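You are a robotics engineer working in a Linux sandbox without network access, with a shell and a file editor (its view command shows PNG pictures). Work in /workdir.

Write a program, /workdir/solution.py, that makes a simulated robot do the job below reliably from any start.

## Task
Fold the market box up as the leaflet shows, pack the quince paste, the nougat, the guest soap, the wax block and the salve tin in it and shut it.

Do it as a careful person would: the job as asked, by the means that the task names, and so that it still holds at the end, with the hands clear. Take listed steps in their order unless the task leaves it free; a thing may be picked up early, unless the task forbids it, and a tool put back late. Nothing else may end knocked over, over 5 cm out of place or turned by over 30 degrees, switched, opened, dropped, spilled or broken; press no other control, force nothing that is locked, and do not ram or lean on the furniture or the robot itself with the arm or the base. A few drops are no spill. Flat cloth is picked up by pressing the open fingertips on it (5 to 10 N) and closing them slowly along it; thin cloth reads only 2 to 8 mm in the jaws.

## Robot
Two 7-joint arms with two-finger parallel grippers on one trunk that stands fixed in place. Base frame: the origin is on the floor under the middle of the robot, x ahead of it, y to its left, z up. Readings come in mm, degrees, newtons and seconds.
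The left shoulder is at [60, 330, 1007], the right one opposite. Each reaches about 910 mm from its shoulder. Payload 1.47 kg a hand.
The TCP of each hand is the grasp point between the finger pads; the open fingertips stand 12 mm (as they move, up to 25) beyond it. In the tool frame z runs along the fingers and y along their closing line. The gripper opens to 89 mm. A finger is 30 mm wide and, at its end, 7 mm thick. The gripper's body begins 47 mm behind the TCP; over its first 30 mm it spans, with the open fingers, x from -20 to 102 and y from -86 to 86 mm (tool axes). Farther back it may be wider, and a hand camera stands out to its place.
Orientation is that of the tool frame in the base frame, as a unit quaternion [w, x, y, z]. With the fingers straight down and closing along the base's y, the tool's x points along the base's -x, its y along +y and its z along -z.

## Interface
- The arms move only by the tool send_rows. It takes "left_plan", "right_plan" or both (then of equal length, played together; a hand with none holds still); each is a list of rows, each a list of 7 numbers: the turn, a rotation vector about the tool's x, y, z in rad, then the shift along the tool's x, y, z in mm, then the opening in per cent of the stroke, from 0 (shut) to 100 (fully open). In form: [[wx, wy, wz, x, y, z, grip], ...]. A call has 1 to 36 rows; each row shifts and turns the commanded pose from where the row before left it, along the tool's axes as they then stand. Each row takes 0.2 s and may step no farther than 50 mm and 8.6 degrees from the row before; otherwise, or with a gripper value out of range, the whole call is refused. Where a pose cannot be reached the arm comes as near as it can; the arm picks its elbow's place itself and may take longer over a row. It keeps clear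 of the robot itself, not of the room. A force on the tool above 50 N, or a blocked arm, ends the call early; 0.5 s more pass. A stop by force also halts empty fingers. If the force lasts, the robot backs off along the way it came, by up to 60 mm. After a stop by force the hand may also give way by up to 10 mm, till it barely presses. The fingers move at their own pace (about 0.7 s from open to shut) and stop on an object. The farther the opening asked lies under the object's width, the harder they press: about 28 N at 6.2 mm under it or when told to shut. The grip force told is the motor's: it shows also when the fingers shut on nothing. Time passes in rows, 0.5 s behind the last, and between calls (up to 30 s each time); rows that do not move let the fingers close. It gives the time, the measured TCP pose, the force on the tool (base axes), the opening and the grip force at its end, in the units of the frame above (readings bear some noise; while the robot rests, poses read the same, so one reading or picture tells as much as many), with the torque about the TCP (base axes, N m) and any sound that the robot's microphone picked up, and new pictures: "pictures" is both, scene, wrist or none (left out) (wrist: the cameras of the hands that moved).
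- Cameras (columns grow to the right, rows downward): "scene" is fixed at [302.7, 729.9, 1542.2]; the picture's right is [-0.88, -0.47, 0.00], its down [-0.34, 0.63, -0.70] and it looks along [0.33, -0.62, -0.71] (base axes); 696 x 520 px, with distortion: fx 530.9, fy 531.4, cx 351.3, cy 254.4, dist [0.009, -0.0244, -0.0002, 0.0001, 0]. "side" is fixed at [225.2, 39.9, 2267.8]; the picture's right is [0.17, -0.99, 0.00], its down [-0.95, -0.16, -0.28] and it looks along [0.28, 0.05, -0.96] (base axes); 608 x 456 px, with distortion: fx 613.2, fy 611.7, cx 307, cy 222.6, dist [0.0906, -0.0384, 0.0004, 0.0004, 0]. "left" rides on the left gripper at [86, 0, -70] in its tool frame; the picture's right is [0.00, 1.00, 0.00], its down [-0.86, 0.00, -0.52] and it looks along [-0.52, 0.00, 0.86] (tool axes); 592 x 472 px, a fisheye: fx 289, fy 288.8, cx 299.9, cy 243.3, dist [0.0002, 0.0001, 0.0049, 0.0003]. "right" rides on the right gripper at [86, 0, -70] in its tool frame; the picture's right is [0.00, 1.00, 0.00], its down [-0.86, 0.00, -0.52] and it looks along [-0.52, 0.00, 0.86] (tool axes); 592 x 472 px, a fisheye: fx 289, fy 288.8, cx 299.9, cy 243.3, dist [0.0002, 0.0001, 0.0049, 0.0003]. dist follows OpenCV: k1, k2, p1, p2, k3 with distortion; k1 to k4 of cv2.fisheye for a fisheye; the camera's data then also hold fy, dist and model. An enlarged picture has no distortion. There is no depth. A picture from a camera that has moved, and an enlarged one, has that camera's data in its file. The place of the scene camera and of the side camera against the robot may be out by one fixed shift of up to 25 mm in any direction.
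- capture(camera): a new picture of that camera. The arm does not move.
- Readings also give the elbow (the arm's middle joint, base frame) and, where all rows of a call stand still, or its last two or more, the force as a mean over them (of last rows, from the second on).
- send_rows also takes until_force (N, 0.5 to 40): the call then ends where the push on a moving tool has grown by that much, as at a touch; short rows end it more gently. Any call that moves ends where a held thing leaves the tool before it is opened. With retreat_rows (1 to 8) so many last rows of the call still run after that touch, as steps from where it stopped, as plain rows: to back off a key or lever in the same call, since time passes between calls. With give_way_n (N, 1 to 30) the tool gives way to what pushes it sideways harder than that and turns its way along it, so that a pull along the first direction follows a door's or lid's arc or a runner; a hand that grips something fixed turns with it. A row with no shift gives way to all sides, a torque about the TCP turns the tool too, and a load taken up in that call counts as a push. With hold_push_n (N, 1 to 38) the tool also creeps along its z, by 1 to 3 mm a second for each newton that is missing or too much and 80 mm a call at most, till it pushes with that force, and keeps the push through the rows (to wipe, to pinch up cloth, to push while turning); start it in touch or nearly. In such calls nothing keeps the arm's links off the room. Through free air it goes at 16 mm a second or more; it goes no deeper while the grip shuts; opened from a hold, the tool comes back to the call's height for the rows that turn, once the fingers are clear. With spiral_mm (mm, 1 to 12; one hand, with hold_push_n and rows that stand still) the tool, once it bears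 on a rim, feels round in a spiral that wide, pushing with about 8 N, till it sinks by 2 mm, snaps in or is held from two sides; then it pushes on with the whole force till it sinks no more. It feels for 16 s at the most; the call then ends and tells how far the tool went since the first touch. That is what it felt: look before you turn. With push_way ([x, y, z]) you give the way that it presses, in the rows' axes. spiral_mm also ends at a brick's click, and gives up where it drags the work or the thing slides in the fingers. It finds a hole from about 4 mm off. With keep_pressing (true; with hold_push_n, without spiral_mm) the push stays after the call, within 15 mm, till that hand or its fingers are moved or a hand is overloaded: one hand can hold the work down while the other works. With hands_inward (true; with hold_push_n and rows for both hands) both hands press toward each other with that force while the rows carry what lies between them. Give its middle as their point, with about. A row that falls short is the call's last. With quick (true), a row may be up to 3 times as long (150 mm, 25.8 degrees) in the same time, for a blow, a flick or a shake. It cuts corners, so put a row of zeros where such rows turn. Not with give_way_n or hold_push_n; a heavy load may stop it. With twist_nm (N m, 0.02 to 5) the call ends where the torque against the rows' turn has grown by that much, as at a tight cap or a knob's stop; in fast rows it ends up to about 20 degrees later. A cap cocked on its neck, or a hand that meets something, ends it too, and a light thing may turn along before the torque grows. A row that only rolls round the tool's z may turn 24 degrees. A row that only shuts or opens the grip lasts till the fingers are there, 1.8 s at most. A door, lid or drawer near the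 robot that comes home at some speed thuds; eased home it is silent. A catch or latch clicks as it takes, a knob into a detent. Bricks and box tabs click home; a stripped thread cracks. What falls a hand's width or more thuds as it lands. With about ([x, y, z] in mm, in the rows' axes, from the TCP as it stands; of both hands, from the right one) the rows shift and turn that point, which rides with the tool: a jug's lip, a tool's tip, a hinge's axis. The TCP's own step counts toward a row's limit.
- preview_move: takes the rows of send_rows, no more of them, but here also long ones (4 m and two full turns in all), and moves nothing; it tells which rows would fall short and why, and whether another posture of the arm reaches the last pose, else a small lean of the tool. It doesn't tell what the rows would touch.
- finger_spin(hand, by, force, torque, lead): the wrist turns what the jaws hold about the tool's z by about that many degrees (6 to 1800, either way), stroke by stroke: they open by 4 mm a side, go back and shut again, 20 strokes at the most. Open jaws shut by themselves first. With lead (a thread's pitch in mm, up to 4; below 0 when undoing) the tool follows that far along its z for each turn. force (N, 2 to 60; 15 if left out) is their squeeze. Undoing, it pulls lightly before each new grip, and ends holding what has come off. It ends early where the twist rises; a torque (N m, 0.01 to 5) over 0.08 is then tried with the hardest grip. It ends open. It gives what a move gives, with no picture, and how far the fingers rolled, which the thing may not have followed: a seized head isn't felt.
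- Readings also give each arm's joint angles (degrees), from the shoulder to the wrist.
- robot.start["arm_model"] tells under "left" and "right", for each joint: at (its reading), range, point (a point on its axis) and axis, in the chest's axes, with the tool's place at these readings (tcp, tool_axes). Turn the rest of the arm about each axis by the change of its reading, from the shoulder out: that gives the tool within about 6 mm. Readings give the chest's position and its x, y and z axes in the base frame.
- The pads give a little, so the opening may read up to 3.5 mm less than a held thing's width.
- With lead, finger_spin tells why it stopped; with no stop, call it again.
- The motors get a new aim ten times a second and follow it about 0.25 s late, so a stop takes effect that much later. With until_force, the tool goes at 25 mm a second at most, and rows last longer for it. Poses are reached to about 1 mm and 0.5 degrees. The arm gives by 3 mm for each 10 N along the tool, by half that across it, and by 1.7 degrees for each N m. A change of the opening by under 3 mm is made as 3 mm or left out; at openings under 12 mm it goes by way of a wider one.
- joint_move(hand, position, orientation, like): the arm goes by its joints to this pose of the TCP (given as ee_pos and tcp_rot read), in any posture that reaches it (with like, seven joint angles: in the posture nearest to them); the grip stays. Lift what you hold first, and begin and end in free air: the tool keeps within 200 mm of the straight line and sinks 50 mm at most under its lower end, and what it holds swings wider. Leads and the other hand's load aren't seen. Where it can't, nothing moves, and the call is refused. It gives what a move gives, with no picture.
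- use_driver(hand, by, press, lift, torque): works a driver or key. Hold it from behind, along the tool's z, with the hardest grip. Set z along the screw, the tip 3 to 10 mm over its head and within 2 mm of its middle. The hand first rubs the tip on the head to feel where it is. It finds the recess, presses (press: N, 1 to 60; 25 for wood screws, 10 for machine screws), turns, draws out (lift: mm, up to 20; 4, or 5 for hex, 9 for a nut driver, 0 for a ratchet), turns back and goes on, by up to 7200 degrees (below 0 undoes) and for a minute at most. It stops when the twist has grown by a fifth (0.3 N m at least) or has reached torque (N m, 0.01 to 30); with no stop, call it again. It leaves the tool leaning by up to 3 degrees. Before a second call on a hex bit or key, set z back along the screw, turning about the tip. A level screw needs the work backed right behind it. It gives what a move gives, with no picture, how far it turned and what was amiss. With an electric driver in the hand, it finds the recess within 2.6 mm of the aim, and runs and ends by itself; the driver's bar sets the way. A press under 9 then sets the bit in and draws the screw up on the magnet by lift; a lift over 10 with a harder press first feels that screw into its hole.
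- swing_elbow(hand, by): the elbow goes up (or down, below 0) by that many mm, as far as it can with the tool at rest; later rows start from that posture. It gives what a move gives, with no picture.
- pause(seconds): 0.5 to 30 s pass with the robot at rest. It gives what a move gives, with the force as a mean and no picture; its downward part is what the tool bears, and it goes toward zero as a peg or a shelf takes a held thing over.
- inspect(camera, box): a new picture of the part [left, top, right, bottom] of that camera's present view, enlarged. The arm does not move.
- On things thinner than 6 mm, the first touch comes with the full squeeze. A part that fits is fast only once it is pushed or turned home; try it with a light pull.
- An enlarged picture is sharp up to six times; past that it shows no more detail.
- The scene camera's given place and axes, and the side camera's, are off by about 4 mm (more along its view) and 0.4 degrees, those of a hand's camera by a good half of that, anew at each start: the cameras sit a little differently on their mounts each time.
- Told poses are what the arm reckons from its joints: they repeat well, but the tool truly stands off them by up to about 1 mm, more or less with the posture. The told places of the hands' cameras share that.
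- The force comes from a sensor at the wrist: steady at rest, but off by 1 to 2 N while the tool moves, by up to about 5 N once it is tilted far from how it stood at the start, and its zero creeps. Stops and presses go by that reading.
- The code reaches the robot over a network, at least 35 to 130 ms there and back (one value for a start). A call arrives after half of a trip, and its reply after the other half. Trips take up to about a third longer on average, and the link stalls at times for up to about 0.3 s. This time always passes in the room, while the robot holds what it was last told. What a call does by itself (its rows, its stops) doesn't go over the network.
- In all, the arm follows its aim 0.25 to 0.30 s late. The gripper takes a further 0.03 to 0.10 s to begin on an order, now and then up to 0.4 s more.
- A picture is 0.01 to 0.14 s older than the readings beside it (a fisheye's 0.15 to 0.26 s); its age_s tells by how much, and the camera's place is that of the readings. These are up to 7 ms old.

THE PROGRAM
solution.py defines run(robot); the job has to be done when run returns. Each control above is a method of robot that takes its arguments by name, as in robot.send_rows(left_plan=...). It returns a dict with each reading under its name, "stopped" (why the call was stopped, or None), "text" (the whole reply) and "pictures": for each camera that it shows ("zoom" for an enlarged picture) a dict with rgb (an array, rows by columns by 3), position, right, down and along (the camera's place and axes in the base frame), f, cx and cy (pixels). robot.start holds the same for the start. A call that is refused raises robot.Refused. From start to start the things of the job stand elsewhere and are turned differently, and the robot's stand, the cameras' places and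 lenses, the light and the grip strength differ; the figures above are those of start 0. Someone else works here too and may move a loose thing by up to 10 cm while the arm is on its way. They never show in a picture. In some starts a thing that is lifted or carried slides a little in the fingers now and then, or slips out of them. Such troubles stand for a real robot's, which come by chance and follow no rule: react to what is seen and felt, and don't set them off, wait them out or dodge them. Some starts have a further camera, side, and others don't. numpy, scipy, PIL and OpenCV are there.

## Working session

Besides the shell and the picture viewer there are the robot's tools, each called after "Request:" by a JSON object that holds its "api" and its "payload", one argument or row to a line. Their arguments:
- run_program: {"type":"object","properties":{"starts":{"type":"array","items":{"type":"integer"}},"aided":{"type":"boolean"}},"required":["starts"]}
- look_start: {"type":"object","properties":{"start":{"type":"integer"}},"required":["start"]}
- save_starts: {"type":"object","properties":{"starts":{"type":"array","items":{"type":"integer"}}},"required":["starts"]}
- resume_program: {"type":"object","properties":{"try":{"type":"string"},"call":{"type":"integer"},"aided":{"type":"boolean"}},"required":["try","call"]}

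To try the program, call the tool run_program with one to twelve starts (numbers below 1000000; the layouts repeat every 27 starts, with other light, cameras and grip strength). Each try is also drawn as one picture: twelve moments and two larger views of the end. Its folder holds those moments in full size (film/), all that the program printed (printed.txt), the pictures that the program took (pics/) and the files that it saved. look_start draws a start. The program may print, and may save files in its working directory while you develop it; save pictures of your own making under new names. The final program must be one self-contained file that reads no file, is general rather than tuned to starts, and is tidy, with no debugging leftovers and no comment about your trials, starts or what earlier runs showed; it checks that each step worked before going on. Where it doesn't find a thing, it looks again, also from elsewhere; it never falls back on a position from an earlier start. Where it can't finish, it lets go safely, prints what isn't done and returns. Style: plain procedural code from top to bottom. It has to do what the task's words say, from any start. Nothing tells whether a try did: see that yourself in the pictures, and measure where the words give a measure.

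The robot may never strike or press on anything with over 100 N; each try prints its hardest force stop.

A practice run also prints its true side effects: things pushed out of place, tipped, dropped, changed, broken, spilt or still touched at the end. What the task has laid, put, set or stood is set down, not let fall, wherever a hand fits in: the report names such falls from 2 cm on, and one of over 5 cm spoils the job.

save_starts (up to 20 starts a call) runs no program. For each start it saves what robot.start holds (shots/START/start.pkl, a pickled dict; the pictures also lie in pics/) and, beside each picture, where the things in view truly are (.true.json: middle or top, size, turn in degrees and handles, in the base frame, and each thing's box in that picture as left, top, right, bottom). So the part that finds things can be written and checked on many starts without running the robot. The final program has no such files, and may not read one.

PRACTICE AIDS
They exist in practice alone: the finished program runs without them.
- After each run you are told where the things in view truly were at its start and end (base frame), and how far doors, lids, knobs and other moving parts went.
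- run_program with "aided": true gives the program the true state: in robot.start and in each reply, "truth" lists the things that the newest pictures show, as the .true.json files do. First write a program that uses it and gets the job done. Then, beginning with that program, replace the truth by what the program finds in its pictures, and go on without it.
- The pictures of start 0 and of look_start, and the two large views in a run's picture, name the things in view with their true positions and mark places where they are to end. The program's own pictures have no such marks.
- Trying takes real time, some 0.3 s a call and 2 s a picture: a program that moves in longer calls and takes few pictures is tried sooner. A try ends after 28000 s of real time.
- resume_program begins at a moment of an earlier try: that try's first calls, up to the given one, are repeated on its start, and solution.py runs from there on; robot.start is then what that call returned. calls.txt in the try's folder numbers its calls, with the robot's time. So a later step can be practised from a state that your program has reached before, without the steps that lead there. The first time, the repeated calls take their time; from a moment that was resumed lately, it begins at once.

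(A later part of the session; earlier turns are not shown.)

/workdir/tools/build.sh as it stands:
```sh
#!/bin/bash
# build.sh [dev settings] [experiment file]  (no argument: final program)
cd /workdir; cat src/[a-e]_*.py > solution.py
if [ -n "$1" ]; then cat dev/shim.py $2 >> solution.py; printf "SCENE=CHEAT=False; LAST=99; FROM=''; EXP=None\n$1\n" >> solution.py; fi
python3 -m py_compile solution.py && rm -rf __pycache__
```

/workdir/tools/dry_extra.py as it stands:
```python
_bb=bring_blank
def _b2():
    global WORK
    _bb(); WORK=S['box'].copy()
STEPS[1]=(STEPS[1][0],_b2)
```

```bash
cd /workdir; grep -v "^#.*\(fly_high\|unwind\)" runs/092_start233/log.txt | sed 's/ F\[-\?[01],-\?[01],-\?[01]\]//g; s/ g0.0//g; s/ tilt0//' | cut -c1-190
```

```text
==== STEP 7 exp after call 175  wall 0
   T start box at (0,0,0.0) lbe=88 flap=45 back=30 ls=90 rs=89 rbe=91 rw=92 | L M[0.03,0.06,0.0] R M[0.01,0.02,0.0]
edge 1.169549 [np.float64(513.0), np.float64(-0.0019999999999997797)]
{'wax block': array([702.33660836, 414.77313811,  22.2806241 ]), 'salve tin': array([850.39638057, 279.79414788,   1.90773412]), 'quince paste': array([ 660.98619598, -265.84967502,   87.420
   fit exp L2 0.78 [526.4, 3.8, -90.2] z740.5 moved [-0.6, -1.2, -0.2] err(1.2,-0.6,-0.2) 
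#195 327s hold_tray L[-85,0,79] g45.2 R[179,190,70] 
   fit @hold_tray L3 0.72 [526.5, 4.6, -90.4] z740.5 moved [0.1, 0.8, -0.2] err(0.4,-0.5,-0.4) 
#198 330s pinch_wall L[-86,0,24] g32.4 
#199 331s pinch_wall L[-86,0,24] g2.4 
#200 332s exp L[-86,0,24] F[1,-1,2] g2.4 
#201 334s let_go L[-87,0,23] g32.0 
#202 335s let_go L[-87,0,72] g32.0 
   T turned box at (-1,-0,0.0) lbe=88 flap=45 inner=96 back=30 ls=90 rim=83 front=90 rw=92 | L M[-0.02,0.08,-0.01] g32.0 R M[0.07,0.0,-0.04]
   fit @overview L4 0.78 [524.9, -18.3, -106.1] z740.5 moved [-0.1, -0.3, -0.1] err(1.3,0.3,-0.1) 
#207 345s hold_tray L[-87,0,78] g44.8 R[180,190,70] 
   fit @hold_tray L5 0.72 [525.7, -17.5, -106.2] z740.5 moved [0.8, 0.8, -0.1] err(0.3,0.8,-0.2) 
#210 348s pinch_wall L[-86,-1,24] g32.0 
#211 349s pinch_wall L[-87,0,24] g2.4 
#212 350s slide_tray L[-85,0,24] F[1,0,3] g2.4 
#213 352s let_go L[-86,0,23] g32.0 
#214 353s let_go L[-86,0,72] g32.0 
#215 356s lay_wing L[-160,195,44] R[22,124,125] g54.4 
#216 357s lay_wing L[-107,195,12] 
#217 360s lay_wing R[21,187,17] F[1,-3,12] g55.6 
#218 362s lay_wing R[20,187,11] F[1,-4,14] g55.2 
#219 364s lay_wing L[-106,194,22] F[-3,1,-3] 
#220 367s lay_wing L[-46,195,11] F[0,0,2] 
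#221 369s lay_wing L[-46,196,6] F[0,0,3] stopped in row 5 (left hand): touch
#222 372s lay_wing L[-121,195,89] 
#223 374s wing_in R[169,150,137] 
#224 378s tray_down L[-3,8,8] 
   fit @overview L6 0.80 [527.2, -3.6, -88.5] z740.5 moved [0.2, -3.6, 1.4] err(0.6,-0.8,0.5) 
   fit @bent L6 0.80 [527.2, -3.6, -88.5] z740.5 moved [0.0, -0.0, -0.0] err(0.6,-0.8,0.5) 
   scan L6 left wing 92 true 92.3
   T wing box at (-1,1,-0.5) lw=92 lbe=87 flap=45 back=30 ls=90 rs=89 rbe=91 rw=92 | L M[-0.01,0.08,0.0] R M[0.05,0.04,0.0]
==== STEP 8 set_for_packing after call 228  wall 226
#229 385s carry_box L[-370,-87,239] R[2,-68,80] g45.6 
   fit @carry_box L7 0.74 [527.2, -4.7, -88.7] z740.5 moved [0.0, -1.1, -0.3] err(1.7,-0.8,0.3) 
#231 387s pinch_wall R[0,-68,25] g32.4 
#232 389s pinch_wall R[-1,-68,23] g8.0 
#233 390s carry_box R[0,-68,24] g8.0 
#234 391s carry_box R[0,-68,25] g30.0 
#235 392s carry_box R[-1,-67,90] g30.0 
   fit @carry_box L8 0.75 [597.1, -3.5, -89.8] z740.5 moved [-0.9, 0.1, 0.2] err(1.5,-0.9,0.2) 
==== STEP 9 pack_goods after call 236  wall 258
#237 397s take R[264,55,52] g60.0 
   see L9 qu[658, -264, 87] err(-0.1,0.8,-0) z750
#239 398s take R[261,60,27] g60.0 
#240 400s take R[261,61,7] g60.0 
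#241 401s take R[261,60,8] g44.8 
#242 403s take R[261,60,7] g36.0 
#243 406s pack_good R[38,-28,67] g36.0 
   fit @pack_good L10 0.77 [597.6, -2.5, -89.7] z740.5 moved [0.5, 1.0, 0.1] err(0.5,-0.4,0.3) 
#245 407s pack_good R[39,-27,67] g36.0 
#246 410s set_down R[40,-27,10] g36.0 stopped in row 13 (right hand): touch
#247 411s pack_good R[36,-27,11] g36.0 
#248 412s pack_good R[37,-27,12] g41.2 
#249 414s pack_good R[37,-27,110] g41.2 
   see L11 qu[571, -42, 90] err(-0.5,-2.3,-0) z752
#251 416s take R[383,106,54] g58.0 
   see L12 no[710, -387, 165] err(0.3,-1.1,-0) z750
#254 419s take R[385,111,26] g58.0 
#255 420s take R[385,111,6] g58.0 
#256 422s take R[385,110,8] g43.2 
#257 423s take R[385,110,7] g34.0 
#258 429s pack_good R[-37,-27,66] g34.0 
   fit @pack_good L13 0.89 [597.3, -3.4, -89.5] z740.5 moved [-0.3, -0.9, 0.3] err(1.4,-0.7,0.5) 
#260 430s pack_good R[-40,-27,67] g34.0 
#261 434s set_down R[-40,-26,9] g34.0 stopped in row 13 (right hand): touch
#262 434s pack_good R[-37,-26,11] g34.0 
#263 435s pack_good R[-37,-26,12] g38.8 
#264 437s pack_good R[-37,-26,110] g38.8 
   see L14 no[570, 32, 90] err(-1.1,-0.7,-0) z752
#266 440s take L[-417,100,52] g66.0 R[358,-170,241] 
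   see L15 wa[703, 415, 25] err(2.8,-0.6,-2) z750
#268 442s take L[-419,109,25] g66.0 
#269 443s take L[-417,110,7] g66.0 
#270 444s take L[-418,110,9] g51.2 
#271 445s take L[-418,110,7] g40.8 
#272 449s pack_good L[-50,23,68] g40.8 
   fit @pack_good L16 0.81 [597.7, -3.2, -89.9] z740.5 moved [0.4, 0.1, -0.4] err(1.2,-0.3,0.1) 
#275 452s pack_good L[-52,25,67] g40.8 
#276 456s set_down L[-54,26,10] g40.8 stopped in row 13 (left hand): touch
#277 456s pack_good L[-50,26,11] g40.8 
#278 458s pack_good L[-51,25,12] g45.6 
#279 459s pack_good L[-51,25,110] g45.6 
   see L17 wa[624, 50, 2] err(-0.5,-1.4,1) z752
#281 462s take L[-283,244,56] g69.6 
   see L18 sa[850, 281, 1] err(0.8,-0.5,6) z750
#284 465s take L[-284,253,28] g69.6 
#285 466s take L[-284,253,9] g69.6 
#286 468s take L[-284,252,10] g54.8 
#287 469s take L[-285,253,9] g46.0 
#288 472s shift_good L[-258,106,15] g45.2 
#289 473s set_down L[-259,107,9] g45.2 stopped in row 2 (left hand): touch
#290 474s shift_good L[-259,106,11] g60.0 
#291 475s shift_good L[-259,106,63] g60.0 
   see L19 sa[704, 256, 5] err(0.7,-0.7,5) z750
#293 478s take L[-261,97,52] g70.0 
   see L20 sa[705, 255, 0] err(1.6,-1.7,0) z750
#295 479s take L[-258,108,26] g70.0 
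#296 480s take L[-258,107,8] g70.0 
#297 481s take L[-258,107,8] g55.2 
#298 482s take L[-258,107,7] g44.8 
#299 487s pack_good L[50,24,69] g44.8 
   fit @pack_good L21 0.87 [598.0, -2.8, -89.9] z740.5 moved [0.3, 0.4, 0.0] err(0.8,0.0,0.1) 
#302 490s pack_good L[54,26,67] g44.8 
#303 493s set_down L[53,25,13] g44.8 stopped in row 13 (left hand): touch
#304 494s pack_good L[50,25,15] g44.8 
#305 495s pack_good L[50,25,16] g49.6 
#306 496s pack_good L[49,26,112] g49.6 
   see L22 sa[623, -50, -3] err(-0.7,-0.1,-2) z752
#308 499s take L[-365,-169,242] R[338,264,55] g64.0 
   see L23 gu[870, -343, 30] err(1.4,0.3,-0) z750
#311 502s take R[340,272,29] g64.0 
#312 503s take R[340,271,10] g64.0 
#313 504s take R[341,272,11] g49.2 
#314 506s take R[340,271,10] g40.0 
#315 508s shift_good R[330,105,17] g40.0 J6=8 
#316 509s set_down R[329,106,10] g40.0 J6=7 stopped in row 2 (right hand): touch
#317 510s shift_good R[330,105,11] g54.0 J6=7 
#318 512s shift_good R[329,104,62] g54.0 
   see L24 gu[705, -332, 29] err(1.1,0.4,0) z750
#320 516s take R[329,99,53] g80.0 
   see L25 gu[705, -333, 29] err(0.6,-1.2,-0) z750
#322 517s take R[331,106,25] g80.0 
#323 518s take R[330,106,7] g80.0 
#324 520s take R[331,105,8] g64.8 
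#325 522s take R[331,105,7] g56.0 
#326 529s pack_good R[0,29,65] g56.0 
   fit @pack_good L26 0.79 [598.1, -3.2, -89.5] z740.5 moved [0.1, -0.4, 0.4] err(1.2,0.1,0.5) 
#328 530s pack_good R[0,31,68] g56.0 
#329 533s set_down R[-1,30,14] g56.0 stopped in row 13 (right hand): touch
#330 534s pack_good R[-1,30,14] g56.0 
#331 535s pack_good R[-1,30,16] g60.8 
#332 536s pack_good R[0,29,114] g60.8 
   see L27 gu[628, -4, 1] err(0.1,-1.4,1) z752
#334 540s pack_goods L[-368,-165,240] R[-5,0,131] g88.8 
   see L28 qu[571, -40, 89] err(-0.3,-0.5,-1) z752 no[567, 39, 93] err(-1.3,5.8,-1) z752 tilt0 wa[624, 50, 62] err(-0.4,-0.6,1) z752 tilt0 sa[624, -50, 3] err(-0.1,0.1,4) z752 tilt0 gu[629, 
==== STEP 10 shut_box after call 335  wall 622
#336 542s carry_box L[-368,-164,240] R[0,-66,80] g45.2 
   fit @carry_box L29 0.74 [596.9, -3.2, -89.9] z740.5 moved [-1.1, 0.1, -0.5] err(1.2,-1.1,0.1) 
#339 547s pinch_wall R[1,-69,23] g32.4 
#340 548s pinch_wall R[0,-69,24] g8.0 
#341 552s carry_box R[1,-67,25] g8.0 
#342 553s carry_box R[0,-68,25] g30.0 
#343 554s carry_box R[0,-67,89] g30.0 
   fit @carry_box L30 0.80 [627.2, -20.7, -0.7] z740.5 moved [-0.9, -0.7, -0.7] err(-1.8,-0.7,-0.7) 
#345 557s lid_down L[0,293,188] R[1,-108,81] g40.0 
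#346 559s lid_down L[0,212,59] R[0,-80,31] F[0,-3,1] g40.0 
#347 561s lid_down L[0,75,120] 
#348 563s lid_down L[0,7,82] F[0,0,2] 
#349 565s lid_down R[-1,-125,73] g40.0 
   fit @lid_down L31 0.74 [630.4, -17.2, -1.8] z740.5 moved [3.3, 3.5, -1.1] err(1.4,-0.1,-0.8) 
#351 568s lid_down R[0,-75,55] F[0,-2,-1] g40.0 
#352 570s lid_down L[0,4,66] F[-1,2,5] R[1,-75,56] F[0,-3,-1] g40.0 
#353 571s lid_down R[0,-124,76] g40.0 
#354 572s lid_down L[0,1,56] F[-1,0,2] 
#355 574s lid_down L[0,60,135] 
   fit @bent L32 0.86 [630.7, -17.4, -1.7] z740.5 moved [0.3, -0.3, 0.1] err(-0.3,-1.4,-0.7) 
   scan L32 lid 90 true 91.6
The box is folded, packed and shut.
#358 577s put_down L[0,61,135] g14.0 
#359 580s withdraw L[-212,373,241] 
#360 581s put_down R[-1,-123,78] g54.0 
#361 585s withdraw R[-191,-352,239] 
wall 741 sim 585
```

```bash
cd /workdir; tools/build.sh; awk 'length>120' solution.py; diff bak/solution_v7.py solution.py; cp solution.py bak/solution_v8.py; rm -rf bak/src_v8; cp -r src bak/src_v8; timeout 200 python3 tools/dry.py 0 3 2>&1 | tail -5
```

```text
554c554
<                          grips=((90, 36), (0, 70)), slot=(39, -27)),
---
>                          grips=((90, 36), (0, 70)), slot=(37, -27)),
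556c556
<                    grips=((90, 34), (0, 70)), slot=(-39, -27)),
---
>                    grips=((90, 34), (0, 70)), slot=(-37, -27)),
558c558
<                       grips=((0, 42),), slot=(-52, 25)),
---
>                       grips=((0, 42),), slot=(-50, 25)),
560c560
<                       grips=((0, 46),), slot=(52, 25)),
---
>                       grips=((0, 46),), slot=(50, 25)),
1174c1174
<     """One try at taking a good from the table into its place in the box."""
---
>     """One try at packing a good. It is lowered beside its place and slid inward, to leave room for the lid's wings."""
1197,1200c1197,1200
<     for inward in (0, 9, 18):
<         slot[0] = GOODS[name]['slot'][0] - inward * np.sign(slot[0])
<         go(**{hand: at(slot + over)}, holding=True)
<         if not still_held(hand, width) or set_down(hand, at(slot)) < 30:
---
>     for aside in (3, -6, -15):
>         spot = slot + (aside * np.sign(slot[0]), 0, 0)
>         go(**{hand: at(spot + over)}, holding=True)
>         if not still_held(hand, width) or set_down(hand, at(spot)) < 30:
1204a1205
>     go(**{hand: here(hand, slot - spot + (0, 0, 1.5))}, holding=True)
1698c1699,1700
<         fly(left=tip(grip + (0, 0, 55), R, 45), right=[raised('right', 120), tip_at(W((180, 190, 70)), lid_edge(0)[1])])
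---
>         fly(left=tip(grip + (0, 0, 55), R, 45),
>             right=[raised('right', 120), within_reach('right', *tip_at(W((180, 190, 70)), lid_edge(0)[1]))])
1791a1794,1798
>     if not at_work_place():
>         y = np.clip(S['box'][1], 0, 80)
>         hold_tray()
>         slide_tray(work_x(y), y)
>         let_go('left')
0 x407 y40 n 281 t380 jm 5 | 
3 x451 y40 n 294 t394 jm 7 | shift_goodR:J6=7 set_downR:J6=7
```

Request:
{"api": "run_program", "payload": {
  "starts": [243,244,245,246,247,248,250,251,252,253,260,267]
}}

```text
start 243: the program ran to its end; ended at 530 s after 304 calls; force stops 0; side effects: none; picture: runs/093_start243/film.png
truly, at the start (base frame, mm): market box middle [598.0, 13.0, 741.0], turned -31.0 degrees; quince paste middle [572.0, -224.0, 750.0], turned 167.0 degrees; market box inside top [599.0, 14.0, 742.0], turned -31.0 degrees; nougat middle [752.0, -178.0, 750.0], turned -158.0 degrees; guest soap middle [674.0, -334.0, 750.0], turned 112.0 degrees; wax block middle [673.0, 368.0, 750.0], turned 31.0 degrees; salve tin middle [662.0, 502.0, 750.0], turned 63.0 degrees; market box left side middle [503.0, 71.0, 741.0], turned to -0.0 degrees (shut 90.0, open 0.0); market box left back ear middle [553.0, 152.0, 741.0], turned to 0.0 degrees (shut 90.0, open 0.0); market box left front ear middle [452.0, -12.0, 741.0], turned to -0.0 degrees (shut 90.0, open 0.0); market box left lid wing middle [611.0, 229.0, 741.0], turned to 0.0 degrees (shut 90.0, open 0.0); market box back wall middle [648.0, 95.0, 741.0], turned to -0.0 degrees (shut 90.0, open 0.0); market box front wall middle [548.0, -69.0, 741.0], turned to -0.0 degrees (shut 90.0, open 0.0); market box lid middle [696.0, 173.0, 741.0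], turned to 0.0 degrees (shut 90.0, open 0.0); market box wall top middle [533.0, -93.0, 741.0], turned to -0.0 degrees (shut 90.0, open 0.0); market box inner wall middle [519.0, -117.0, 741.0], turned to -0.0 degrees (shut 90.0, open 0.0)
truly, at the end (base frame, mm): market box middle [527.0, -19.0, 741.0], turned -1.0 degrees; quince paste middle [563.0, -47.0, 752.0], turned -1.0 degrees; market box inside top [527.0, -18.0, 742.0], turned -1.0 degrees; nougat middle [491.0, -52.0, 752.0], turned 2.0 degrees; guest soap middle [528.0, 10.0, 752.0], turned -92.0 degrees; wax block middle [478.0, 5.0, 752.0], turned -2.0 degrees; salve tin middle [578.0, 2.0, 752.0], turned 43.0 degrees; market box wall top middle [526.0, -87.0, 792.0], turned to 83.8 degrees (shut 90.0, open 0.0); market box left front ear middle [469.0, -86.0, 766.0], turned to 89.6 degrees (shut 90.0, open 0.0); market box front wall middle [526.0, -90.0, 767.0], turned to 89.5 degrees (shut 90.0, open 0.0); market box inner wall middle [526.0, -84.0, 768.0], turned to 95.4 degrees (shut 90.0, open 0.0); market box lid flap middle [526.0, -80.0, 770.0], turned to 86.9 degrees (shut 90.0, open 0.0); market box right front ear middle [583.0, -88.0, 767.0], turned to 89.6 degrees (shut 90.0, open 0.0); market box left back ear middle [469.0, 50.0, 766.0], turned to 89.5 degrees (shut 90.0, open 0.0); market box back wall middle [528.0, 52.0, 767.0], turned to 87.6 degrees (shut 90.0, open 0.0); market box left lid wing middle [445.0, -15.0, 772.0], turned to 92.5 degrees (shut 90.0, open 0.0)
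truly, parts that move: market box left side turns from 90 (shut) to 0 (open) degrees: -0 at the start, -0.1 to 138.3 on the way, 90.1 at the end; market box left back ear turns from 90 (shut) to 0 (open) degrees: 0 at the start, -4.2 to 169.9 on the way, 89.5 at the end; market box left front ear turns from 90 (shut) to 0 (open) degrees: -0 at the start, -4.2 to 168.4 on the way, 89.6 at the end; market box left lid wing turns from 90 (shut) to 0 (open) degrees: 0 at the start, -0.1 to 172 on the way, 92.5 at the end; market box back wall turns from 90 (shut) to 0 (open) degrees: -0 at the start, -1.7 to 90.5 on the way, 87.6 at the end; market box front wall turns from 90 (shut) to 0 (open) degrees: -0 at the start, -0.7 to 91.1 on the way, 89.5 at the end; market box lid turns from 90 (shut) to 0 (open) degrees: 0 at the start, -0.7 to 92.8 on the way, 92.8 at the end; market box wall top turns from 90 (shut) to 0 (open) degrees: -0 at the start, -0.1 to 99.5 on the way, 83.8 at the end
The box is folded, packed and shut.

start 244: the program ran to its end; ended at 517 s after 300 calls; force stops 0; side effects: none; picture: runs/093_start244/film.png
truly, at the start (base frame, mm): market box middle [585.0, 69.0, 741.0], turned -15.0 degrees; quince paste middle [573.0, -157.0, 750.0], turned -180.0 degrees; market box inside top [586.0, 70.0, 742.0], turned -15.0 degrees; nougat middle [709.0, -175.0, 750.0], turned -174.0 degrees; guest soap middle [467.0, -119.0, 750.0], turned -143.0 degrees; wax block middle [618.0, 461.0, 750.0], turned 120.0 degrees; salve tin middle [523.0, 412.0, 750.0], turned -89.0 degrees; market box inner wall middle [546.0, -78.0, 741.0], turned to -0.0 degrees (shut 90.0, open 0.0); market box left front ear middle [452.0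, 4.0, 741.0], turned to -0.0 degrees (shut 90.0, open 0.0); market box wall top middle [553.0, -51.0, 741.0], turned to -0.0 degrees (shut 90.0, open 0.0); market box front wall middle [560.0, -24.0, 741.0], turned to -0.0 degrees (shut 90.0, open 0.0); market box left side middle [477.0, 98.0, 741.0], turned to 0.0 degrees (shut 90.0, open 0.0); market box left back ear middle [503.0, 190.0, 741.0], turned to 0.0 degrees (shut 90.0, open 0.0); market box right front ear middle [668.0, -54.0, 741.0], turned to -0.0 degrees (shut 90.0, open 0.0); market box left lid wing middle [537.0, 280.0, 741.0], turned to 0.0 degrees (shut 90.0, open 0.0); market box right side middle [693.0, 40.0, 741.0], turned to -0.0 degrees (shut 90.0, open 0.0)
truly, at the end (base frame, mm): market box middle [527.0, -18.0, 741.0], turned -1.0 degrees; quince paste middle [564.0, -47.0, 752.0], turned -1.0 degrees; market box inside top [527.0, -16.0, 742.0], turned -1.0 degrees; nougat middle [491.0, -49.0, 752.0], turned 3.0 degrees; guest soap middle [531.0, 13.0, 752.0], turned 89.0 degrees; wax block middle [478.0, 8.0, 752.0], turned 118.0 degrees; salve tin middle [578.0, 6.0, 752.0], turned -107.0 degrees; market box wall top middle [526.0, -86.0, 792.0], turned to 84.4 degrees (shut 90.0, open 0.0); market box left front ear middle [469.0, -85.0, 766.0], turned to 89.6 degrees (shut 90.0, open 0.0); market box front wall middle [526.0, -88.0, 767.0], turned to 89.5 degrees (shut 90.0, open 0.0); market box inner wall middle [526.0, -82.0, 767.0], turned to 94.7 degrees (shut 90.0, open 0.0); market box lid flap middle [526.0, -79.0, 772.0], turned to 88.4 degrees (shut 90.0, open 0.0); market box left back ear middle [469.0, 51.0, 766.0], turned to 89.5 degrees (shut 90.0, open 0.0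); market box right front ear middle [583.0, -86.0, 767.0], turned to 89.6 degrees (shut 90.0, open 0.0); market box back wall middle [527.0, 54.0, 767.0], turned to 88.1 degrees (shut 90.0, open 0.0); market box left lid wing middle [445.0, -14.0, 773.0], turned to 92.1 degrees (shut 90.0, open 0.0)
truly, parts that move: market box inner wall turns from 90 (shut) to 0 (open) degrees: -0 at the start, -0.3 to 108.2 on the way, 94.7 at the end; market box left front ear turns from 90 (shut) to 0 (open) degrees: -0 at the start, -5.3 to 168.6 on the way, 89.6 at the end; market box wall top turns from 90 (shut) to 0 (open) degrees: -0 at the start, -0.3 to 100.3 on the way, 84.4 at the end; market box front wall turns from 90 (shut) to 0 (open) degrees: -0 at the start, -0.7 to 91 on the way, 89.5 at the end; market box left side turns from 90 (shut) to 0 (open) degrees: 0 at the start, -0.1 to 138.9 on the way, 90.3 at the end; market box left back ear turns from 90 (shut) to 0 (open) degrees: 0 at the start, -5.3 to 169.3 on the way, 89.5 at the end; market box right front ear turns from 90 (shut) to 0 (open) degrees: -0 at the start, -3.6 to 167.2 on the way, 89.6 at the end; market box left lid wing turns from 90 (shut) to 0 (open) degrees: 0 at the start, -0.1 to 172 on the way, 92.1 at the end
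The box is folded, packed and shut.

start 245: the program ran to its end; ended at 547 s after 318 calls; force stops 0; side effects: none; picture: runs/093_start245/film.png
truly, at the start (base frame, mm): market box middle [583.0, 140.0, 741.0], turned 143.0 degrees; quince paste middle [482.0, -309.0, 750.0], turned 31.0 degrees; market box inside top [582.0, 139.0, 742.0], turned 143.0 degrees; nougat middle [602.0, -261.0, 750.0], turned -73.0 degrees; guest soap middle [681.0, -291.0, 750.0], turned -156.0 degrees; wax block middle [498.0, 378.0, 750.0], turned -94.0 degrees; salve tin middle [556.0, 549.0, 750.0], turned -21.0 degrees; market box right side middle [494.0, 207.0, 741.0], turned to 0.0 degrees (shut 90.0, open 0.0); market box right front ear middle [552.0, 284.0, 741.0], turned to -0.0 degrees (shut 90.0, open 0.0); market box right back ear middle [437.0, 130.0, 741.0], turned to 0.0 degrees (shut 90.0, open 0.0); market box front wall middle [641.0, 217.0, 741.0], turned to -0.0 degrees (shut 90.0, open 0.0); market box wall top middle [658.0, 239.0, 741.0], turned to -0.0 degrees (shut 90.0, open 0.0); market box inner wall middle [674.0, 261.0, 741.0], turned to -0.0 degrees (shut 90.0, open 0.0); market box back wall middle [526.0, 63.0, 741.0], turned to -0.0 degrees (shut 90.0, open 0.0); market box right lid wing middle [388.0, 48.0, 741.0], turned to 0.0 degrees (shut 90.0, open 0.0); market box left side middle [673.0, 73.0, 741.0], turned to -0.0 degrees (shut 90.0, open 0.0)
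truly, at the end (base frame, mm): market box middle [525.0, -16.0, 741.0], turned 0.0 degrees; quince paste middle [563.0, -43.0, 752.0], turned -180.0 degrees; market box inside top [525.0, -14.0, 742.0], turned 0.0 degrees; nougat middle [487.0, -42.0, 752.0], turned -180.0 degrees; guest soap middle [525.0, 15.0, 752.0], turned 90.0 degrees; wax block middle [476.0, 10.0, 752.0], turned 179.0 degrees; salve tin middle [575.0, 7.0, 752.0], turned -45.0 degrees; market box wall top middle [525.0, -84.0, 792.0], turned to 84.4 degrees (shut 90.0, open 0.0); market box left front ear middle [468.0, -84.0, 766.0], turned to 89.6 degrees (shut 90.0, open 0.0); market box front wall middle [525.0, -87.0, 767.0], turned to 89.5 degrees (shut 90.0, open 0.0); market box inner wall middle [525.0, -80.0, 767.0], turned to 94.8 degrees (shut 90.0, open 0.0); market box lid flap middle [525.0, -77.0, 770.0], turned to 88.7 degrees (shut 90.0, open 0.0); market box left back ear middle [466.0, 52.0, 766.0], turned to 89.5 degrees (shut 90.0, open 0.0); market box right front ear middle [582.0, -84.0, 767.0], turned to 89.6 degrees (shut 90.0, open 0.0); market box back wall middle [525.0, 55.0, 767.0], turned to 89.0 degrees (shut 90.0, open 0.0); market box left lid wing middle [443.0, -14.0, 772.0], turned to 92.5 degrees (shut 90.0, open 0.0)
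truly, parts that move: market box right side turns from 90 (shut) to 0 (open) degrees: 0 at the start, -1.5 to 140.4 on the way, 89 at the end; market box right front ear turns from 90 (shut) to 0 (open) degrees: -0 at the start, -16.4 to 167.9 on the way, 89.6 at the end; market box right back ear turns from 90 (shut) to 0 (open) degrees: 0 at the start, -8.3 to 167.7 on the way, 90.5 at the end; market box front wall turns from 90 (shut) to 0 (open) degrees: -0 at the start, -0.7 to 90.9 on the way, 89.5 at the end; market box wall top turns from 90 (shut) to 0 (open) degrees: -0 at the start, -0 to 100.2 on the way, 84.4 at the end; market box inner wall turns from 90 (shut) to 0 (open) degrees: -0 at the start, -0 to 108.5 on the way, 94.8 at the end; market box back wall turns from 90 (shut) to 0 (open) degrees: -0 at the start, -1.9 to 90.5 on the way, 89 at the end; market box right lid wing turns from 90 (shut) to 0 (open) degrees: 0 at the start, -0.1 to 172 on the way, 92 at the end
The box is folded, packed and shut.

start 246: the program ran to its end; ended at 562 s after 319 calls; force stops 0; side effects: none; picture: runs/093_start246/film.png
truly, at the start (base frame, mm): market box middle [601.0, 20.0, 741.0], turned 21.0 degrees; quince paste middle [695.0, -334.0, 750.0], turned -152.0 degrees; market box inside top [600.0, 22.0, 742.0], turned 21.0 degrees; nougat middle [876.0, -128.0, 750.0], turned 141.0 degrees; guest soap middle [528.0, -212.0, 750.0], turned 110.0 degrees; wax block middle [602.0, 415.0, 750.0], turned 79.0 degrees; salve tin middle [563.0, 552.0, 750.0], turned -7.0 degrees; market box left lid wing middle [437.0, 162.0, 741.0], turned to 0.0 degrees (shut 90.0, open 0.0); market box lid flap middle [502.0, 277.0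, 741.0], turned to 0.0 degrees (shut 90.0, open 0.0); market box lid middle [533.0, 196.0, 741.0], turned to -0.0 degrees (shut 90.0, open 0.0); market box left back ear middle [462.0, 70.0, 741.0], turned to 0.0 degrees (shut 90.0, open 0.0); market box back wall middle [566.0, 110.0, 741.0], turned to -0.0 degrees (shut 90.0, open 0.0); market box left front ear middle [531.0, -110.0, 741.0], turned to -0.0 degrees (shut 90.0, open 0.0); market box left side middle [496.0, -19.0, 741.0], turned to 0.0 degrees (shut 90.0, open 0.0); market box right lid wing middle [627.0, 235.0, 741.0], turned to 0.0 degrees (shut 90.0, open 0.0); market box right back ear middle [670.0, 149.0, 741.0], turned to 0.0 degrees (shut 90.0, open 0.0)
truly, at the end (base frame, mm): market box middle [577.0, -15.0, 741.0], turned 0.0 degrees; quince paste middle [613.0, -46.0, 752.0], turned 0.0 degrees; market box inside top [577.0, -13.0, 742.0], turned 0.0 degrees; nougat middle [542.0, -48.0, 752.0], turned 3.0 degrees; guest soap middle [578.0, 14.0, 752.0], turned -90.0 degrees; wax block middle [527.0, 10.0, 752.0], turned 60.0 degrees; salve tin middle [627.0, 8.0, 752.0], turned -37.0 degrees; market box left front ear middle [520.0, -82.0, 767.0], turned to 89.6 degrees (shut 90.0, open 0.0); market box wall top middle [577.0, -83.0, 792.0], turned to 84.0 degrees (shut 90.0, open 0.0); market box front wall middle [577.0, -85.0, 767.0], turned to 89.5 degrees (shut 90.0, open 0.0); market box inner wall middle [577.0, -79.0, 767.0], turned to 95.1 degrees (shut 90.0, open 0.0); market box lid flap middle [577.0, -75.0, 771.0], turned to 87.6 degrees (shut 90.0, open 0.0); market box left back ear middle [519.0, 54.0, 766.0], turned to 89.5 degrees (shut 90.0, open 0.0); market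 box back wall middle [578.0, 57.0, 767.0], turned to 87.6 degrees (shut 90.0, open 0.0); market box right front ear middle [634.0, -83.0, 767.0], turned to 89.6 degrees (shut 90.0, open 0.0); market box left lid wing middle [496.0, -11.0, 773.0], turned to 92.5 degrees (shut 90.0, open 0.0)
truly, parts that move: market box left lid wing turns from 90 (shut) to 0 (open) degrees: 0 at the start, -0.1 to 171.8 on the way, 92.5 at the end; market box lid flap turns from 90 (shut) to 0 (open) degrees: 0 at the start, 0 to 104.5 on the way, 87.6 at the end; market box lid turns from 90 (shut) to 0 (open) degrees: -0 at the start, -0.8 to 92.2 on the way, 92.2 at the end; market box left back ear turns from 90 (shut) to 0 (open) degrees: 0 at the start, -3.8 to 169 on the way, 89.5 at the end; market box back wall turns from 90 (shut) to 0 (open) degrees: -0 at the start, -1.8 to 90.5 on the way, 87.6 at the end; market box left front ear turns from 90 (shut) to 0 (open) degrees: -0 at the start, -3.9 to 169.1 on the way, 89.6 at the end; market box left side turns from 90 (shut) to 0 (open) degrees: 0 at the start, -0.7 to 138 on the way, 89.7 at the end; market box right lid wing turns from 90 (shut) to 0 (open) degrees: 0 at the start, 0 to 172 on the way, 92.2 at the end
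The box is folded, packed and shut.

start 247: the program ran to its end; ended at 522 s after 316 calls; force stops 0; side effects: none; picture: runs/093_start247/film.png
truly, at the start (base frame, mm): market box middle [500.0, 12.0, 741.0], turned -22.0 degrees; quince paste middle [724.0, -295.0, 750.0], turned 87.0 degrees; market box inside top [501.0, 14.0, 742.0], turned -22.0 degrees; nougat middle [466.0, -339.0, 750.0], turned 140.0 degrees; guest soap middle [578.0, -221.0, 750.0], turned 100.0 degrees; wax block middle [705.0, 308.0, 750.0], turned -176.0 degrees; salve tin middle [568.0, 497.0, 750.0], turned -128.0 degrees; market box left lid wing middle [478.0, 227.0, 741.0], turned to 0.0 degrees (shut 90.0, open 0.0); market box left back ear middle [433.0, 143.0, 741.0], turned to 0.0 degrees (shut 90.0, open 0.0); market box lid middle [571.0, 186.0, 741.0], turned to 0.0 degrees (shut 90.0, open 0.0); market box back wall middle [536.0, 101.0, 741.0], turned to -0.0 degrees (shut 90.0, open 0.0); market box lid flap middle [604.0, 266.0, 741.0], turned to 0.0 degrees (shut 90.0, open 0.0); market box left side middle [397.0, 54.0, 741.0], turned to -0.0 degrees (shut 90.0, open 0.0); market box inner wall middle [443.0, -128.0, 741.0], turned to -0.0 degrees (shut 90.0, open 0.0); market box wall top middle [453.0, -103.0, 741.0], turned to -0.0 degrees (shut 90.0, open 0.0); market box right lid wing middle [666.0, 150.0, 741.0], turned to 0.0 degrees (shut 90.0, open 0.0)
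truly, at the end (base frame, mm): market box middle [476.0, -16.0, 741.0], turned 0.0 degrees; quince paste middle [512.0, -44.0, 752.0], turned -179.0 degrees; market box inside top [476.0, -14.0, 742.0], turned 0.0 degrees; nougat middle [439.0, -43.0, 752.0], turned -1.0 degrees; guest soap middle [476.0, 14.0, 752.0], turned -92.0 degrees; wax block middle [425.0, 9.0, 752.0], turned 179.0 degrees; salve tin middle [527.0, 7.0, 752.0], turned -144.0 degrees; market box wall top middle [475.0, -84.0, 792.0], turned to 85.0 degrees (shut 90.0, open 0.0); market box front wall middle [475.0, -86.0, 767.0], turned to 89.5 degrees (shut 90.0, open 0.0); market box left front ear middle [418.0, -83.0, 766.0], turned to 89.6 degrees (shut 90.0, open 0.0); market box inner wall middle [475.0, -80.0, 767.0], turned to 94.2 degrees (shut 90.0, open 0.0); market box lid flap middle [475.0, -77.0, 770.0], turned to 88.3 degrees (shut 90.0, open 0.0); market box right front ear middle [533.0, -84.0, 767.0], turned to 89.6 degrees (shut 90.0, open 0.0); market box back wall middle [476.0, 56.0, 767.0], turned to 88.6 degrees (shut 90.0, open 0.0); market box left back ear middle [417.0, 53.0, 766.0], turned to 89.5 degrees (shut 90.0, open 0.0); market box right back ear middle [535.0, 52.0, 767.0], turned to 89.5 degrees (shut 90.0, open 0.0)
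truly, parts that move: market box left lid wing turns from 90 (shut) to 0 (open) degrees: 0 at the start, -0.2 to 172 on the way, 91.8 at the end; market box left back ear turns from 90 (shut) to 0 (open) degrees: 0 at the start, -4.9 to 169.2 on the way, 89.5 at the end; market box lid turns from 90 (shut) to 0 (open) degrees: 0 at the start, -0.8 to 91.6 on the way, 91.6 at the end; market box back wall turns from 90 (shut) to 0 (open) degrees: -0 at the start, -1.7 to 90.5 on the way, 88.6 at the end; market box lid flap turns from 90 (shut) to 0 (open) degrees: 0 at the start, 0 to 104.6 on the way, 88.3 at the end; market box left side turns from 90 (shut) to 0 (open) degrees: -0 at the start, -0.1 to 138.7 on the way, 90 at the end; market box inner wall turns from 90 (shut) to 0 (open) degrees: -0 at the start, -0 to 107.9 on the way, 94.2 at the end; market box wall top turns from 90 (shut) to 0 (open) degrees: -0 at the start, -0.1 to 100 on the way, 85 at the end
The box is folded, packed and shut.

start 248: the program ran to its end; ended at 42 s after 24 calls; force stops 0; side effects: none; picture: runs/093_start248/film.png
truly, at the start (base frame, mm): market box middle [501.0, -54.0, 741.0], turned 16.0 degrees; quince paste middle [456.0, -297.0, 750.0], turned -62.0 degrees; market box inside top [501.0, -53.0, 742.0], turned 16.0 degrees; nougat middle [710.0, -278.0, 750.0], turned 127.0 degrees; guest soap middle [573.0, -356.0, 750.0], turned 30.0 degrees; wax block middle [656.0, 241.0, 750.0], turned -156.0 degrees; salve tin middle [584.0, 390.0, 750.0], turned -83.0 degrees; market box lid flap middle [426.0, 210.0, 741.0], turned to 0.0 degrees (shut 90.0, open 0.0); market box lid middle [450.0, 126.0, 741.0], turned to -0.0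 degrees (shut 90.0, open 0.0); market box left lid wing middle [351.0, 102.0, 741.0], turned to 0.0 degrees (shut 90.0, open 0.0); market box right lid wing middle [547.0, 157.0, 741.0], turned to 0.0 degrees (shut 90.0, open 0.0); market box back wall middle [475.0, 38.0, 741.0], turned to -0.0 degrees (shut 90.0, open 0.0); market box left back ear middle [368.0, 7.0, 741.0], turned to 0.0 degrees (shut 90.0, open 0.0); market box right back ear middle [582.0, 68.0, 741.0], turned to 0.0 degrees (shut 90.0, open 0.0); market box left front ear middle [421.0, -178.0, 741.0], turned to -0.0 degrees (shut 90.0, open 0.0); market box inner wall middle [543.0, -200.0, 741.0], turned to -0.0 degrees (shut 90.0, open 0.0)
truly, at the end (base frame, mm): market box middle [501.0, -54.0, 741.0], turned 16.0 degrees; quince paste middle [456.0, -297.0, 750.0], turned -62.0 degrees; market box inside top [501.0, -53.0, 742.0], turned 16.0 degrees; nougat middle [710.0, -278.0, 750.0], turned 127.0 degrees; guest soap middle [573.0, -356.0, 750.0], turned 30.0 degrees; wax block middle [656.0, 241.0, 750.0], turned -156.0 degrees; salve tin middle [584.0, 390.0, 750.0], turned -83.0 degrees; market box lid flap middle [426.0, 210.0, 741.0], turned to 0.0 degrees (shut 90.0, open 0.0); market box left front ear middle [421.0, -178.0, 741.0], turned to -0.0 degrees (shut 90.0, open 0.0); market box inner wall middle [543.0, -200.0, 741.0], turned to -0.0 degrees (shut 90.0, open 0.0); market box wall top middle [535.0, -173.0, 741.0], turned to -0.0 degrees (shut 90.0, open 0.0); market box right lid wing middle [547.0, 157.0, 741.0], turned to 0.0 degrees (shut 90.0, open 0.0); market box front wall middle [527.0, -146.0, 741.0], turned to -0.0 degrees (shut 90.0, open 0.0); market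 box lid middle [450.0, 126.0, 741.0], turned to -0.0 degrees (shut 90.0, open 0.0); market box left lid wing middle [351.0, 102.0, 741.0], turned to 0.0 degrees (shut 90.0, open 0.0); market box left side middle [394.0, -85.0, 741.0], turned to 0.0 degrees (shut 90.0, open 0.0)
truly, parts that move: market box lid flap turns from 90 (shut) to 0 (open) degrees: 0 at the start, 0 to 0 on the way, 0 at the end; market box lid turns from 90 (shut) to 0 (open) degrees: -0 at the start, -0 to -0 on the way, -0 at the end; market box left lid wing turns from 90 (shut) to 0 (open) degrees: 0 at the start, 0 to 0 on the way, 0 at the end; market box right lid wing turns from 90 (shut) to 0 (open) degrees: 0 at the start, 0 to 0 on the way, 0 at the end; market box back wall turns from 90 (shut) to 0 (open) degrees: -0 at the start, -0 to -0 on the way, -0 at the end; market box left back ear turns from 90 (shut) to 0 (open) degrees: 0 at the start, 0 to 0 on the way, 0 at the end; market box right back ear turns from 90 (shut) to 0 (open) degrees: 0 at the start, 0 to 0 on the way, 0 at the end; market box left front ear turns from 90 (shut) to 0 (open) degrees: -0 at the start, -0 to -0 on the way, -0 at the end
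Stopped: not found: guest soap. Not done: finding the things, bringing the blank to the table's edge, folding up the side walls, folding in the ears, folding and locking the front wall, folding up the back wall, folding the lid's flap, folding the lid's wings, setting the box back on the table, packing the goods, shutting the box.

start 250: the program ran to its end; ended at 595 s after 352 calls; force stops 0; side effects: none; picture: runs/093_start250/film.png
truly, at the start (base frame, mm): market box middle [547.0, -26.0, 741.0], turned 3.0 degrees; quince paste middle [521.0, -247.0, 750.0], turned 78.0 degrees; market box inside top [547.0, -24.0, 742.0], turned 3.0 degrees; nougat middle [488.0, -377.0, 750.0], turned 101.0 degrees; guest soap middle [788.0, -285.0, 750.0], turned 64.0 degrees; wax block middle [562.0, 324.0, 750.0], turned 92.0 degrees; salve tin middle [573.0, 409.0, 750.0], turned -58.0 degrees; market box left front ear middle [440.0, -128.0, 741.0], turned to -0.0 degrees (shut 90.0, open 0.0); market box left lid wing middle [436.0, 160.0, 741.0], turned to 0.0 degrees (shut 90.0, open 0.0); market box inner wall middle [554.0, -177.0, 741.0], turned to -0.0 degrees (shut 90.0, open 0.0); market box wall top middle [553.0, -150.0, 741.0], turned to -0.0 degrees (shut 90.0, open 0.0); market box front wall middle [551.0, -122.0, 741.0], turned to -0.0 degrees (shut 90.0, open 0.0); market box left side middle [435.0, -31.0, 741.0], turned to 0.0 degrees (shut 90.0, open 0.0); market box lid middle [538.0, 162.0, 741.0], turned to 0.0 degrees (shut 90.0, open 0.0); market box lid flap middle [533.0, 249.0, 741.0], turned to 0.0 degrees (shut 90.0, open 0.0); market box left back ear middle [431.0, 64.0, 741.0], turned to 0.0 degrees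 (shut 90.0, open 0.0)
truly, at the end (base frame, mm): market box middle [525.0, -17.0, 741.0], turned -1.0 degrees; quince paste middle [562.0, -48.0, 752.0], turned 179.0 degrees; market box inside top [525.0, -15.0, 742.0], turned -1.0 degrees; guest soap middle [526.0, 13.0, 752.0], turned -91.0 degrees; wax block middle [478.0, 7.0, 752.0], turned -2.0 degrees; salve tin middle [577.0, 7.0, 752.0], turned -74.0 degrees; market box wall top middle [524.0, -85.0, 792.0], turned to 84.6 degrees (shut 90.0, open 0.0); market box left front ear middle [467.0, -84.0, 766.0], turned to 89.6 degrees (shut 90.0, open 0.0); market box front wall middle [524.0, -87.0, 767.0], turned to 89.5 degrees (shut 90.0, open 0.0); market box inner wall middle [524.0, -81.0, 767.0], turned to 94.5 degrees (shut 90.0, open 0.0); market box lid flap middle [524.0, -77.0, 770.0], turned to 87.0 degrees (shut 90.0, open 0.0); market box left back ear middle [467.0, 52.0, 766.0], turned to 89.5 degrees (shut 90.0, open 0.0); market box right front ear middle [581.0, -85.0, 767.0], turned to 89.6 degrees (shut 90.0, open 0.0); market box back wall middle [526.0, 55.0, 767.0], turned to 87.6 degrees (shut 90.0, open 0.0); market box right back ear middle [585.0, 50.0, 767.0], turned to 89.6 degrees (shut 90.0, open 0.0); market box left lid wing middle [444.0, -12.0, 772.0], turned to 92.4 degrees (shut 90.0, open 0.0)
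truly, parts that move: market box left front ear turns from 90 (shut) to 0 (open) degrees: -0 at the start, -3.4 to 168.7 on the way, 89.6 at the end; market box left lid wing turns from 90 (shut) to 0 (open) degrees: 0 at the start, -0.2 to 172 on the way, 92.4 at the end; market box inner wall turns from 90 (shut) to 0 (open) degrees: -0 at the start, -0 to 108.2 on the way, 94.5 at the end; market box wall top turns from 90 (shut) to 0 (open) degrees: -0 at the start, -0 to 100.1 on the way, 84.6 at the end; market box front wall turns from 90 (shut) to 0 (open) degrees: -0 at the start, -0.8 to 91.1 on the way, 89.5 at the end; market box left side turns from 90 (shut) to 0 (open) degrees: 0 at the start, -0.7 to 137.8 on the way, 90.3 at the end; market box lid turns from 90 (shut) to 0 (open) degrees: 0 at the start, -0.6 to 92.8 on the way, 92.8 at the end; market box lid flap turns from 90 (shut) to 0 (open) degrees: 0 at the start, 0 to 103.4 on the way, 87 at the end
The box is folded, packed and shut.

start 251: the program ran to its end; ended at 590 s after 347 calls; force stops 0; side effects: none; picture: runs/093_start251/film.png
truly, at the start (base frame, mm): market box middle [675.0, 152.0, 741.0], turned 41.0 degrees; quince paste middle [539.0, -154.0, 750.0], turned -1.0 degrees; market box inside top [674.0, 153.0, 742.0], turned 41.0 degrees; nougat middle [671.0, -293.0, 750.0], turned -161.0 degrees; guest soap middle [830.0, -161.0, 750.0], turned 70.0 degrees; wax block middle [555.0, 451.0, 750.0], turned -24.0 degrees; salve tin middle [670.0, 522.0, 750.0], turned 84.0 degrees; market box left lid wing middle [472.0, 228.0, 741.0], turned to 0.0 degrees (shut 90.0, open 0.0); market box left back ear middle [528.0, 150.0, 741.0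], turned to 0.0 degrees (shut 90.0, open 0.0); market box lid middle [551.0, 293.0, 741.0], turned to -0.0 degrees (shut 90.0, open 0.0); market box lid flap middle [493.0, 358.0, 741.0], turned to 0.0 degrees (shut 90.0, open 0.0); market box back wall middle [611.0, 224.0, 741.0], turned to -0.0 degrees (shut 90.0, open 0.0); market box left side middle [591.0, 78.0, 741.0], turned to -0.0 degrees (shut 90.0, open 0.0); market box right lid wing middle [625.0, 362.0, 741.0], turned to 0.0 degrees (shut 90.0, open 0.0); market box right back ear middle [695.0, 297.0, 741.0], turned to 0.0 degrees (shut 90.0, open 0.0); market box left front ear middle [655.0, 6.0, 741.0], turned to -0.0 degrees (shut 90.0, open 0.0)
truly, at the end (base frame, mm): market box middle [578.0, -17.0, 741.0], turned -1.0 degrees; quince paste middle [613.0, -45.0, 752.0], turned 180.0 degrees; market box inside top [578.0, -15.0, 742.0], turned -1.0 degrees; nougat middle [542.0, -49.0, 752.0], turned 3.0 degrees; guest soap middle [580.0, 13.0, 752.0], turned -91.0 degrees; wax block middle [531.0, 9.0, 752.0], turned -62.0 degrees; salve tin middle [630.0, 6.0, 752.0], turned 74.0 degrees; market box left front ear middle [520.0, -84.0, 766.0], turned to 89.6 degrees (shut 90.0, open 0.0); market box wall top middle [577.0, -85.0, 792.0], turned to 84.3 degrees (shut 90.0, open 0.0); market box front wall middle [577.0, -88.0, 767.0], turned to 89.5 degrees (shut 90.0, open 0.0); market box inner wall middle [578.0, -82.0, 767.0], turned to 94.8 degrees (shut 90.0, open 0.0); market box lid flap middle [578.0, -78.0, 769.0], turned to 86.8 degrees (shut 90.0, open 0.0); market box left back ear middle [521.0, 52.0, 766.0], turned to 89.5 degrees (shut 90.0, open 0.0); market box back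 wall middle [579.0, 55.0, 767.0], turned to 87.6 degrees (shut 90.0, open 0.0); market box right front ear middle [635.0, -85.0, 767.0], turned to 89.6 degrees (shut 90.0, open 0.0); market box left side middle [492.0, -16.0, 767.0], turned to 90.0 degrees (shut 90.0, open 0.0)
truly, parts that move: market box left lid wing turns from 90 (shut) to 0 (open) degrees: 0 at the start, -0.1 to 172 on the way, 92.3 at the end; market box left back ear turns from 90 (shut) to 0 (open) degrees: 0 at the start, -5.2 to 168.9 on the way, 89.5 at the end; market box lid turns from 90 (shut) to 0 (open) degrees: -0 at the start, -0.9 to 93 on the way, 93 at the end; market box lid flap turns from 90 (shut) to 0 (open) degrees: 0 at the start, 0 to 103.4 on the way, 86.8 at the end; market box back wall turns from 90 (shut) to 0 (open) degrees: -0 at the start, -1.7 to 90.5 on the way, 87.6 at the end; market box left side turns from 90 (shut) to 0 (open) degrees: -0 at the start, -0.1 to 138.9 on the way, 90 at the end; market box right lid wing turns from 90 (shut) to 0 (open) degrees: 0 at the start, 0 to 172 on the way, 92.7 at the end; market box right back ear turns from 90 (shut) to 0 (open) degrees: 0 at the start, -4.3 to 171.1 on the way, 89.7 at the end
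The box is folded, packed and shut.

start 252: the program ran to its end; ended at 665 s after 391 calls; force stops 0; side effects: none; picture: runs/093_start252/film.png
truly, at the start (base frame, mm): market box middle [629.0, 61.0, 741.0], turned 12.0 degrees; quince paste middle [844.0, -217.0, 750.0], turned -97.0 degrees; market box inside top [628.0, 62.0, 742.0], turned 12.0 degrees; nougat middle [632.0, -215.0, 750.0], turned 166.0 degrees; guest soap middle [761.0, -254.0, 750.0], turned 81.0 degrees; wax block middle [677.0, 453.0, 750.0], turned 51.0 degrees; salve tin middle [782.0, 305.0, 750.0], turned 178.0 degrees; market box left lid wing middle [490.0, 226.0, 741.0], turned to 0.0 degrees (shut 90.0, open 0.0); market box left back ear middle [500.0, 131.0, 741.0], turned to 0.0 degrees (shut 90.0, open 0.0); market box lid middle [589.0, 244.0, 741.0], turned to -0.0 degrees (shut 90.0, open 0.0); market box left side middle [519.0, 37.0, 741.0], turned to -0.0 degrees (shut 90.0, open 0.0); market box back wall middle [609.0, 154.0, 741.0], turned to -0.0 degrees (shut 90.0, open 0.0); market box lid flap middle [571.0, 329.0, 741.0], turned to 0.0 degrees (shut 90.0, open 0.0); market box left front ear middle [540.0, -58.0, 741.0], turned to -0.0 degrees (shut 90.0, open 0.0); market box right lid wing middle [688.0, 268.0, 741.0], turned to 0.0 degrees (shut 90.0, open 0.0); market box right back ear middle [718.0, 177.0, 741.0], turned to 0.0 degrees (shut 90.0, open 0.0)
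truly, at the end (base frame, mm): market box middle [625.0, -17.0, 741.0], turned -1.0 degrees; quince paste middle [664.0, -45.0, 752.0], turned 1.0 degrees; market box inside top [626.0, -15.0, 742.0], turned -1.0 degrees; nougat middle [589.0, -43.0, 752.0], turned -1.0 degrees; guest soap middle [628.0, 12.0, 752.0], turned -92.0 degrees; wax block middle [574.0, 10.0, 752.0], turned -1.0 degrees; salve tin middle [676.0, 6.0, 752.0], turned 96.0 degrees; market box left front ear middle [568.0, -84.0, 766.0], turned to 89.6 degrees (shut 90.0, open 0.0); market box wall top middle [625.0, -85.0, 792.0], turned to 84.8 degrees (shut 90.0, open 0.0); market box front wall middle [625.0, -87.0, 767.0], turned to 89.5 degrees (shut 90.0, open 0.0); market box left back ear middle [568.0, 52.0, 766.0], turned to 89.5 degrees (shut 90.0, open 0.0); market box inner wall middle [625.0, -81.0, 767.0], turned to 94.4 degrees (shut 90.0, open 0.0); market box lid flap middle [625.0, -77.0, 771.0], turned to 87.3 degrees (shut 90.0, open 0.0); market box left side middle [539.0, -16.0, 767.0], turned to 90.2 degrees (shut 90.0, open 0.0); market box left lid wing middle [544.0, -13.0, 772.0], turned to 92.6 degrees (shut 90.0, open 0.0); market box back wall middle [626.0, 55.0, 767.0], turned to 87.6 degrees (shut 90.0, open 0.0)
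truly, parts that move: market box left lid wing turns from 90 (shut) to 0 (open) degrees: 0 at the start, -0.1 to 172 on the way, 92.6 at the end; market box left back ear turns from 90 (shut) to 0 (open) degrees: 0 at the start, -3.3 to 169.4 on the way, 89.5 at the end; market box lid turns from 90 (shut) to 0 (open) degrees: -0 at the start, -1 to 92.4 on the way, 92.4 at the end; market box left side turns from 90 (shut) to 0 (open) degrees: -0 at the start, -20.6 to 137.7 on the way, 90.2 at the end; market box back wall turns from 90 (shut) to 0 (open) degrees: -0 at the start, -2.3 to 90.5 on the way, 87.6 at the end; market box lid flap turns from 90 (shut) to 0 (open) degrees: 0 at the start, 0 to 101.2 on the way, 87.3 at the end; market box left front ear turns from 90 (shut) to 0 (open) degrees: -0 at the start, -3.3 to 168.7 on the way, 89.6 at the end; market box right lid wing turns from 90 (shut) to 0 (open) degrees: 0 at the start, 0 to 172 on the way, 91 at the end
The box is folded, packed and shut.

start 253: the program ran to its end; ended at 517 s after 300 calls; force stops 0; side effects: none; picture: runs/093_start253/film.png
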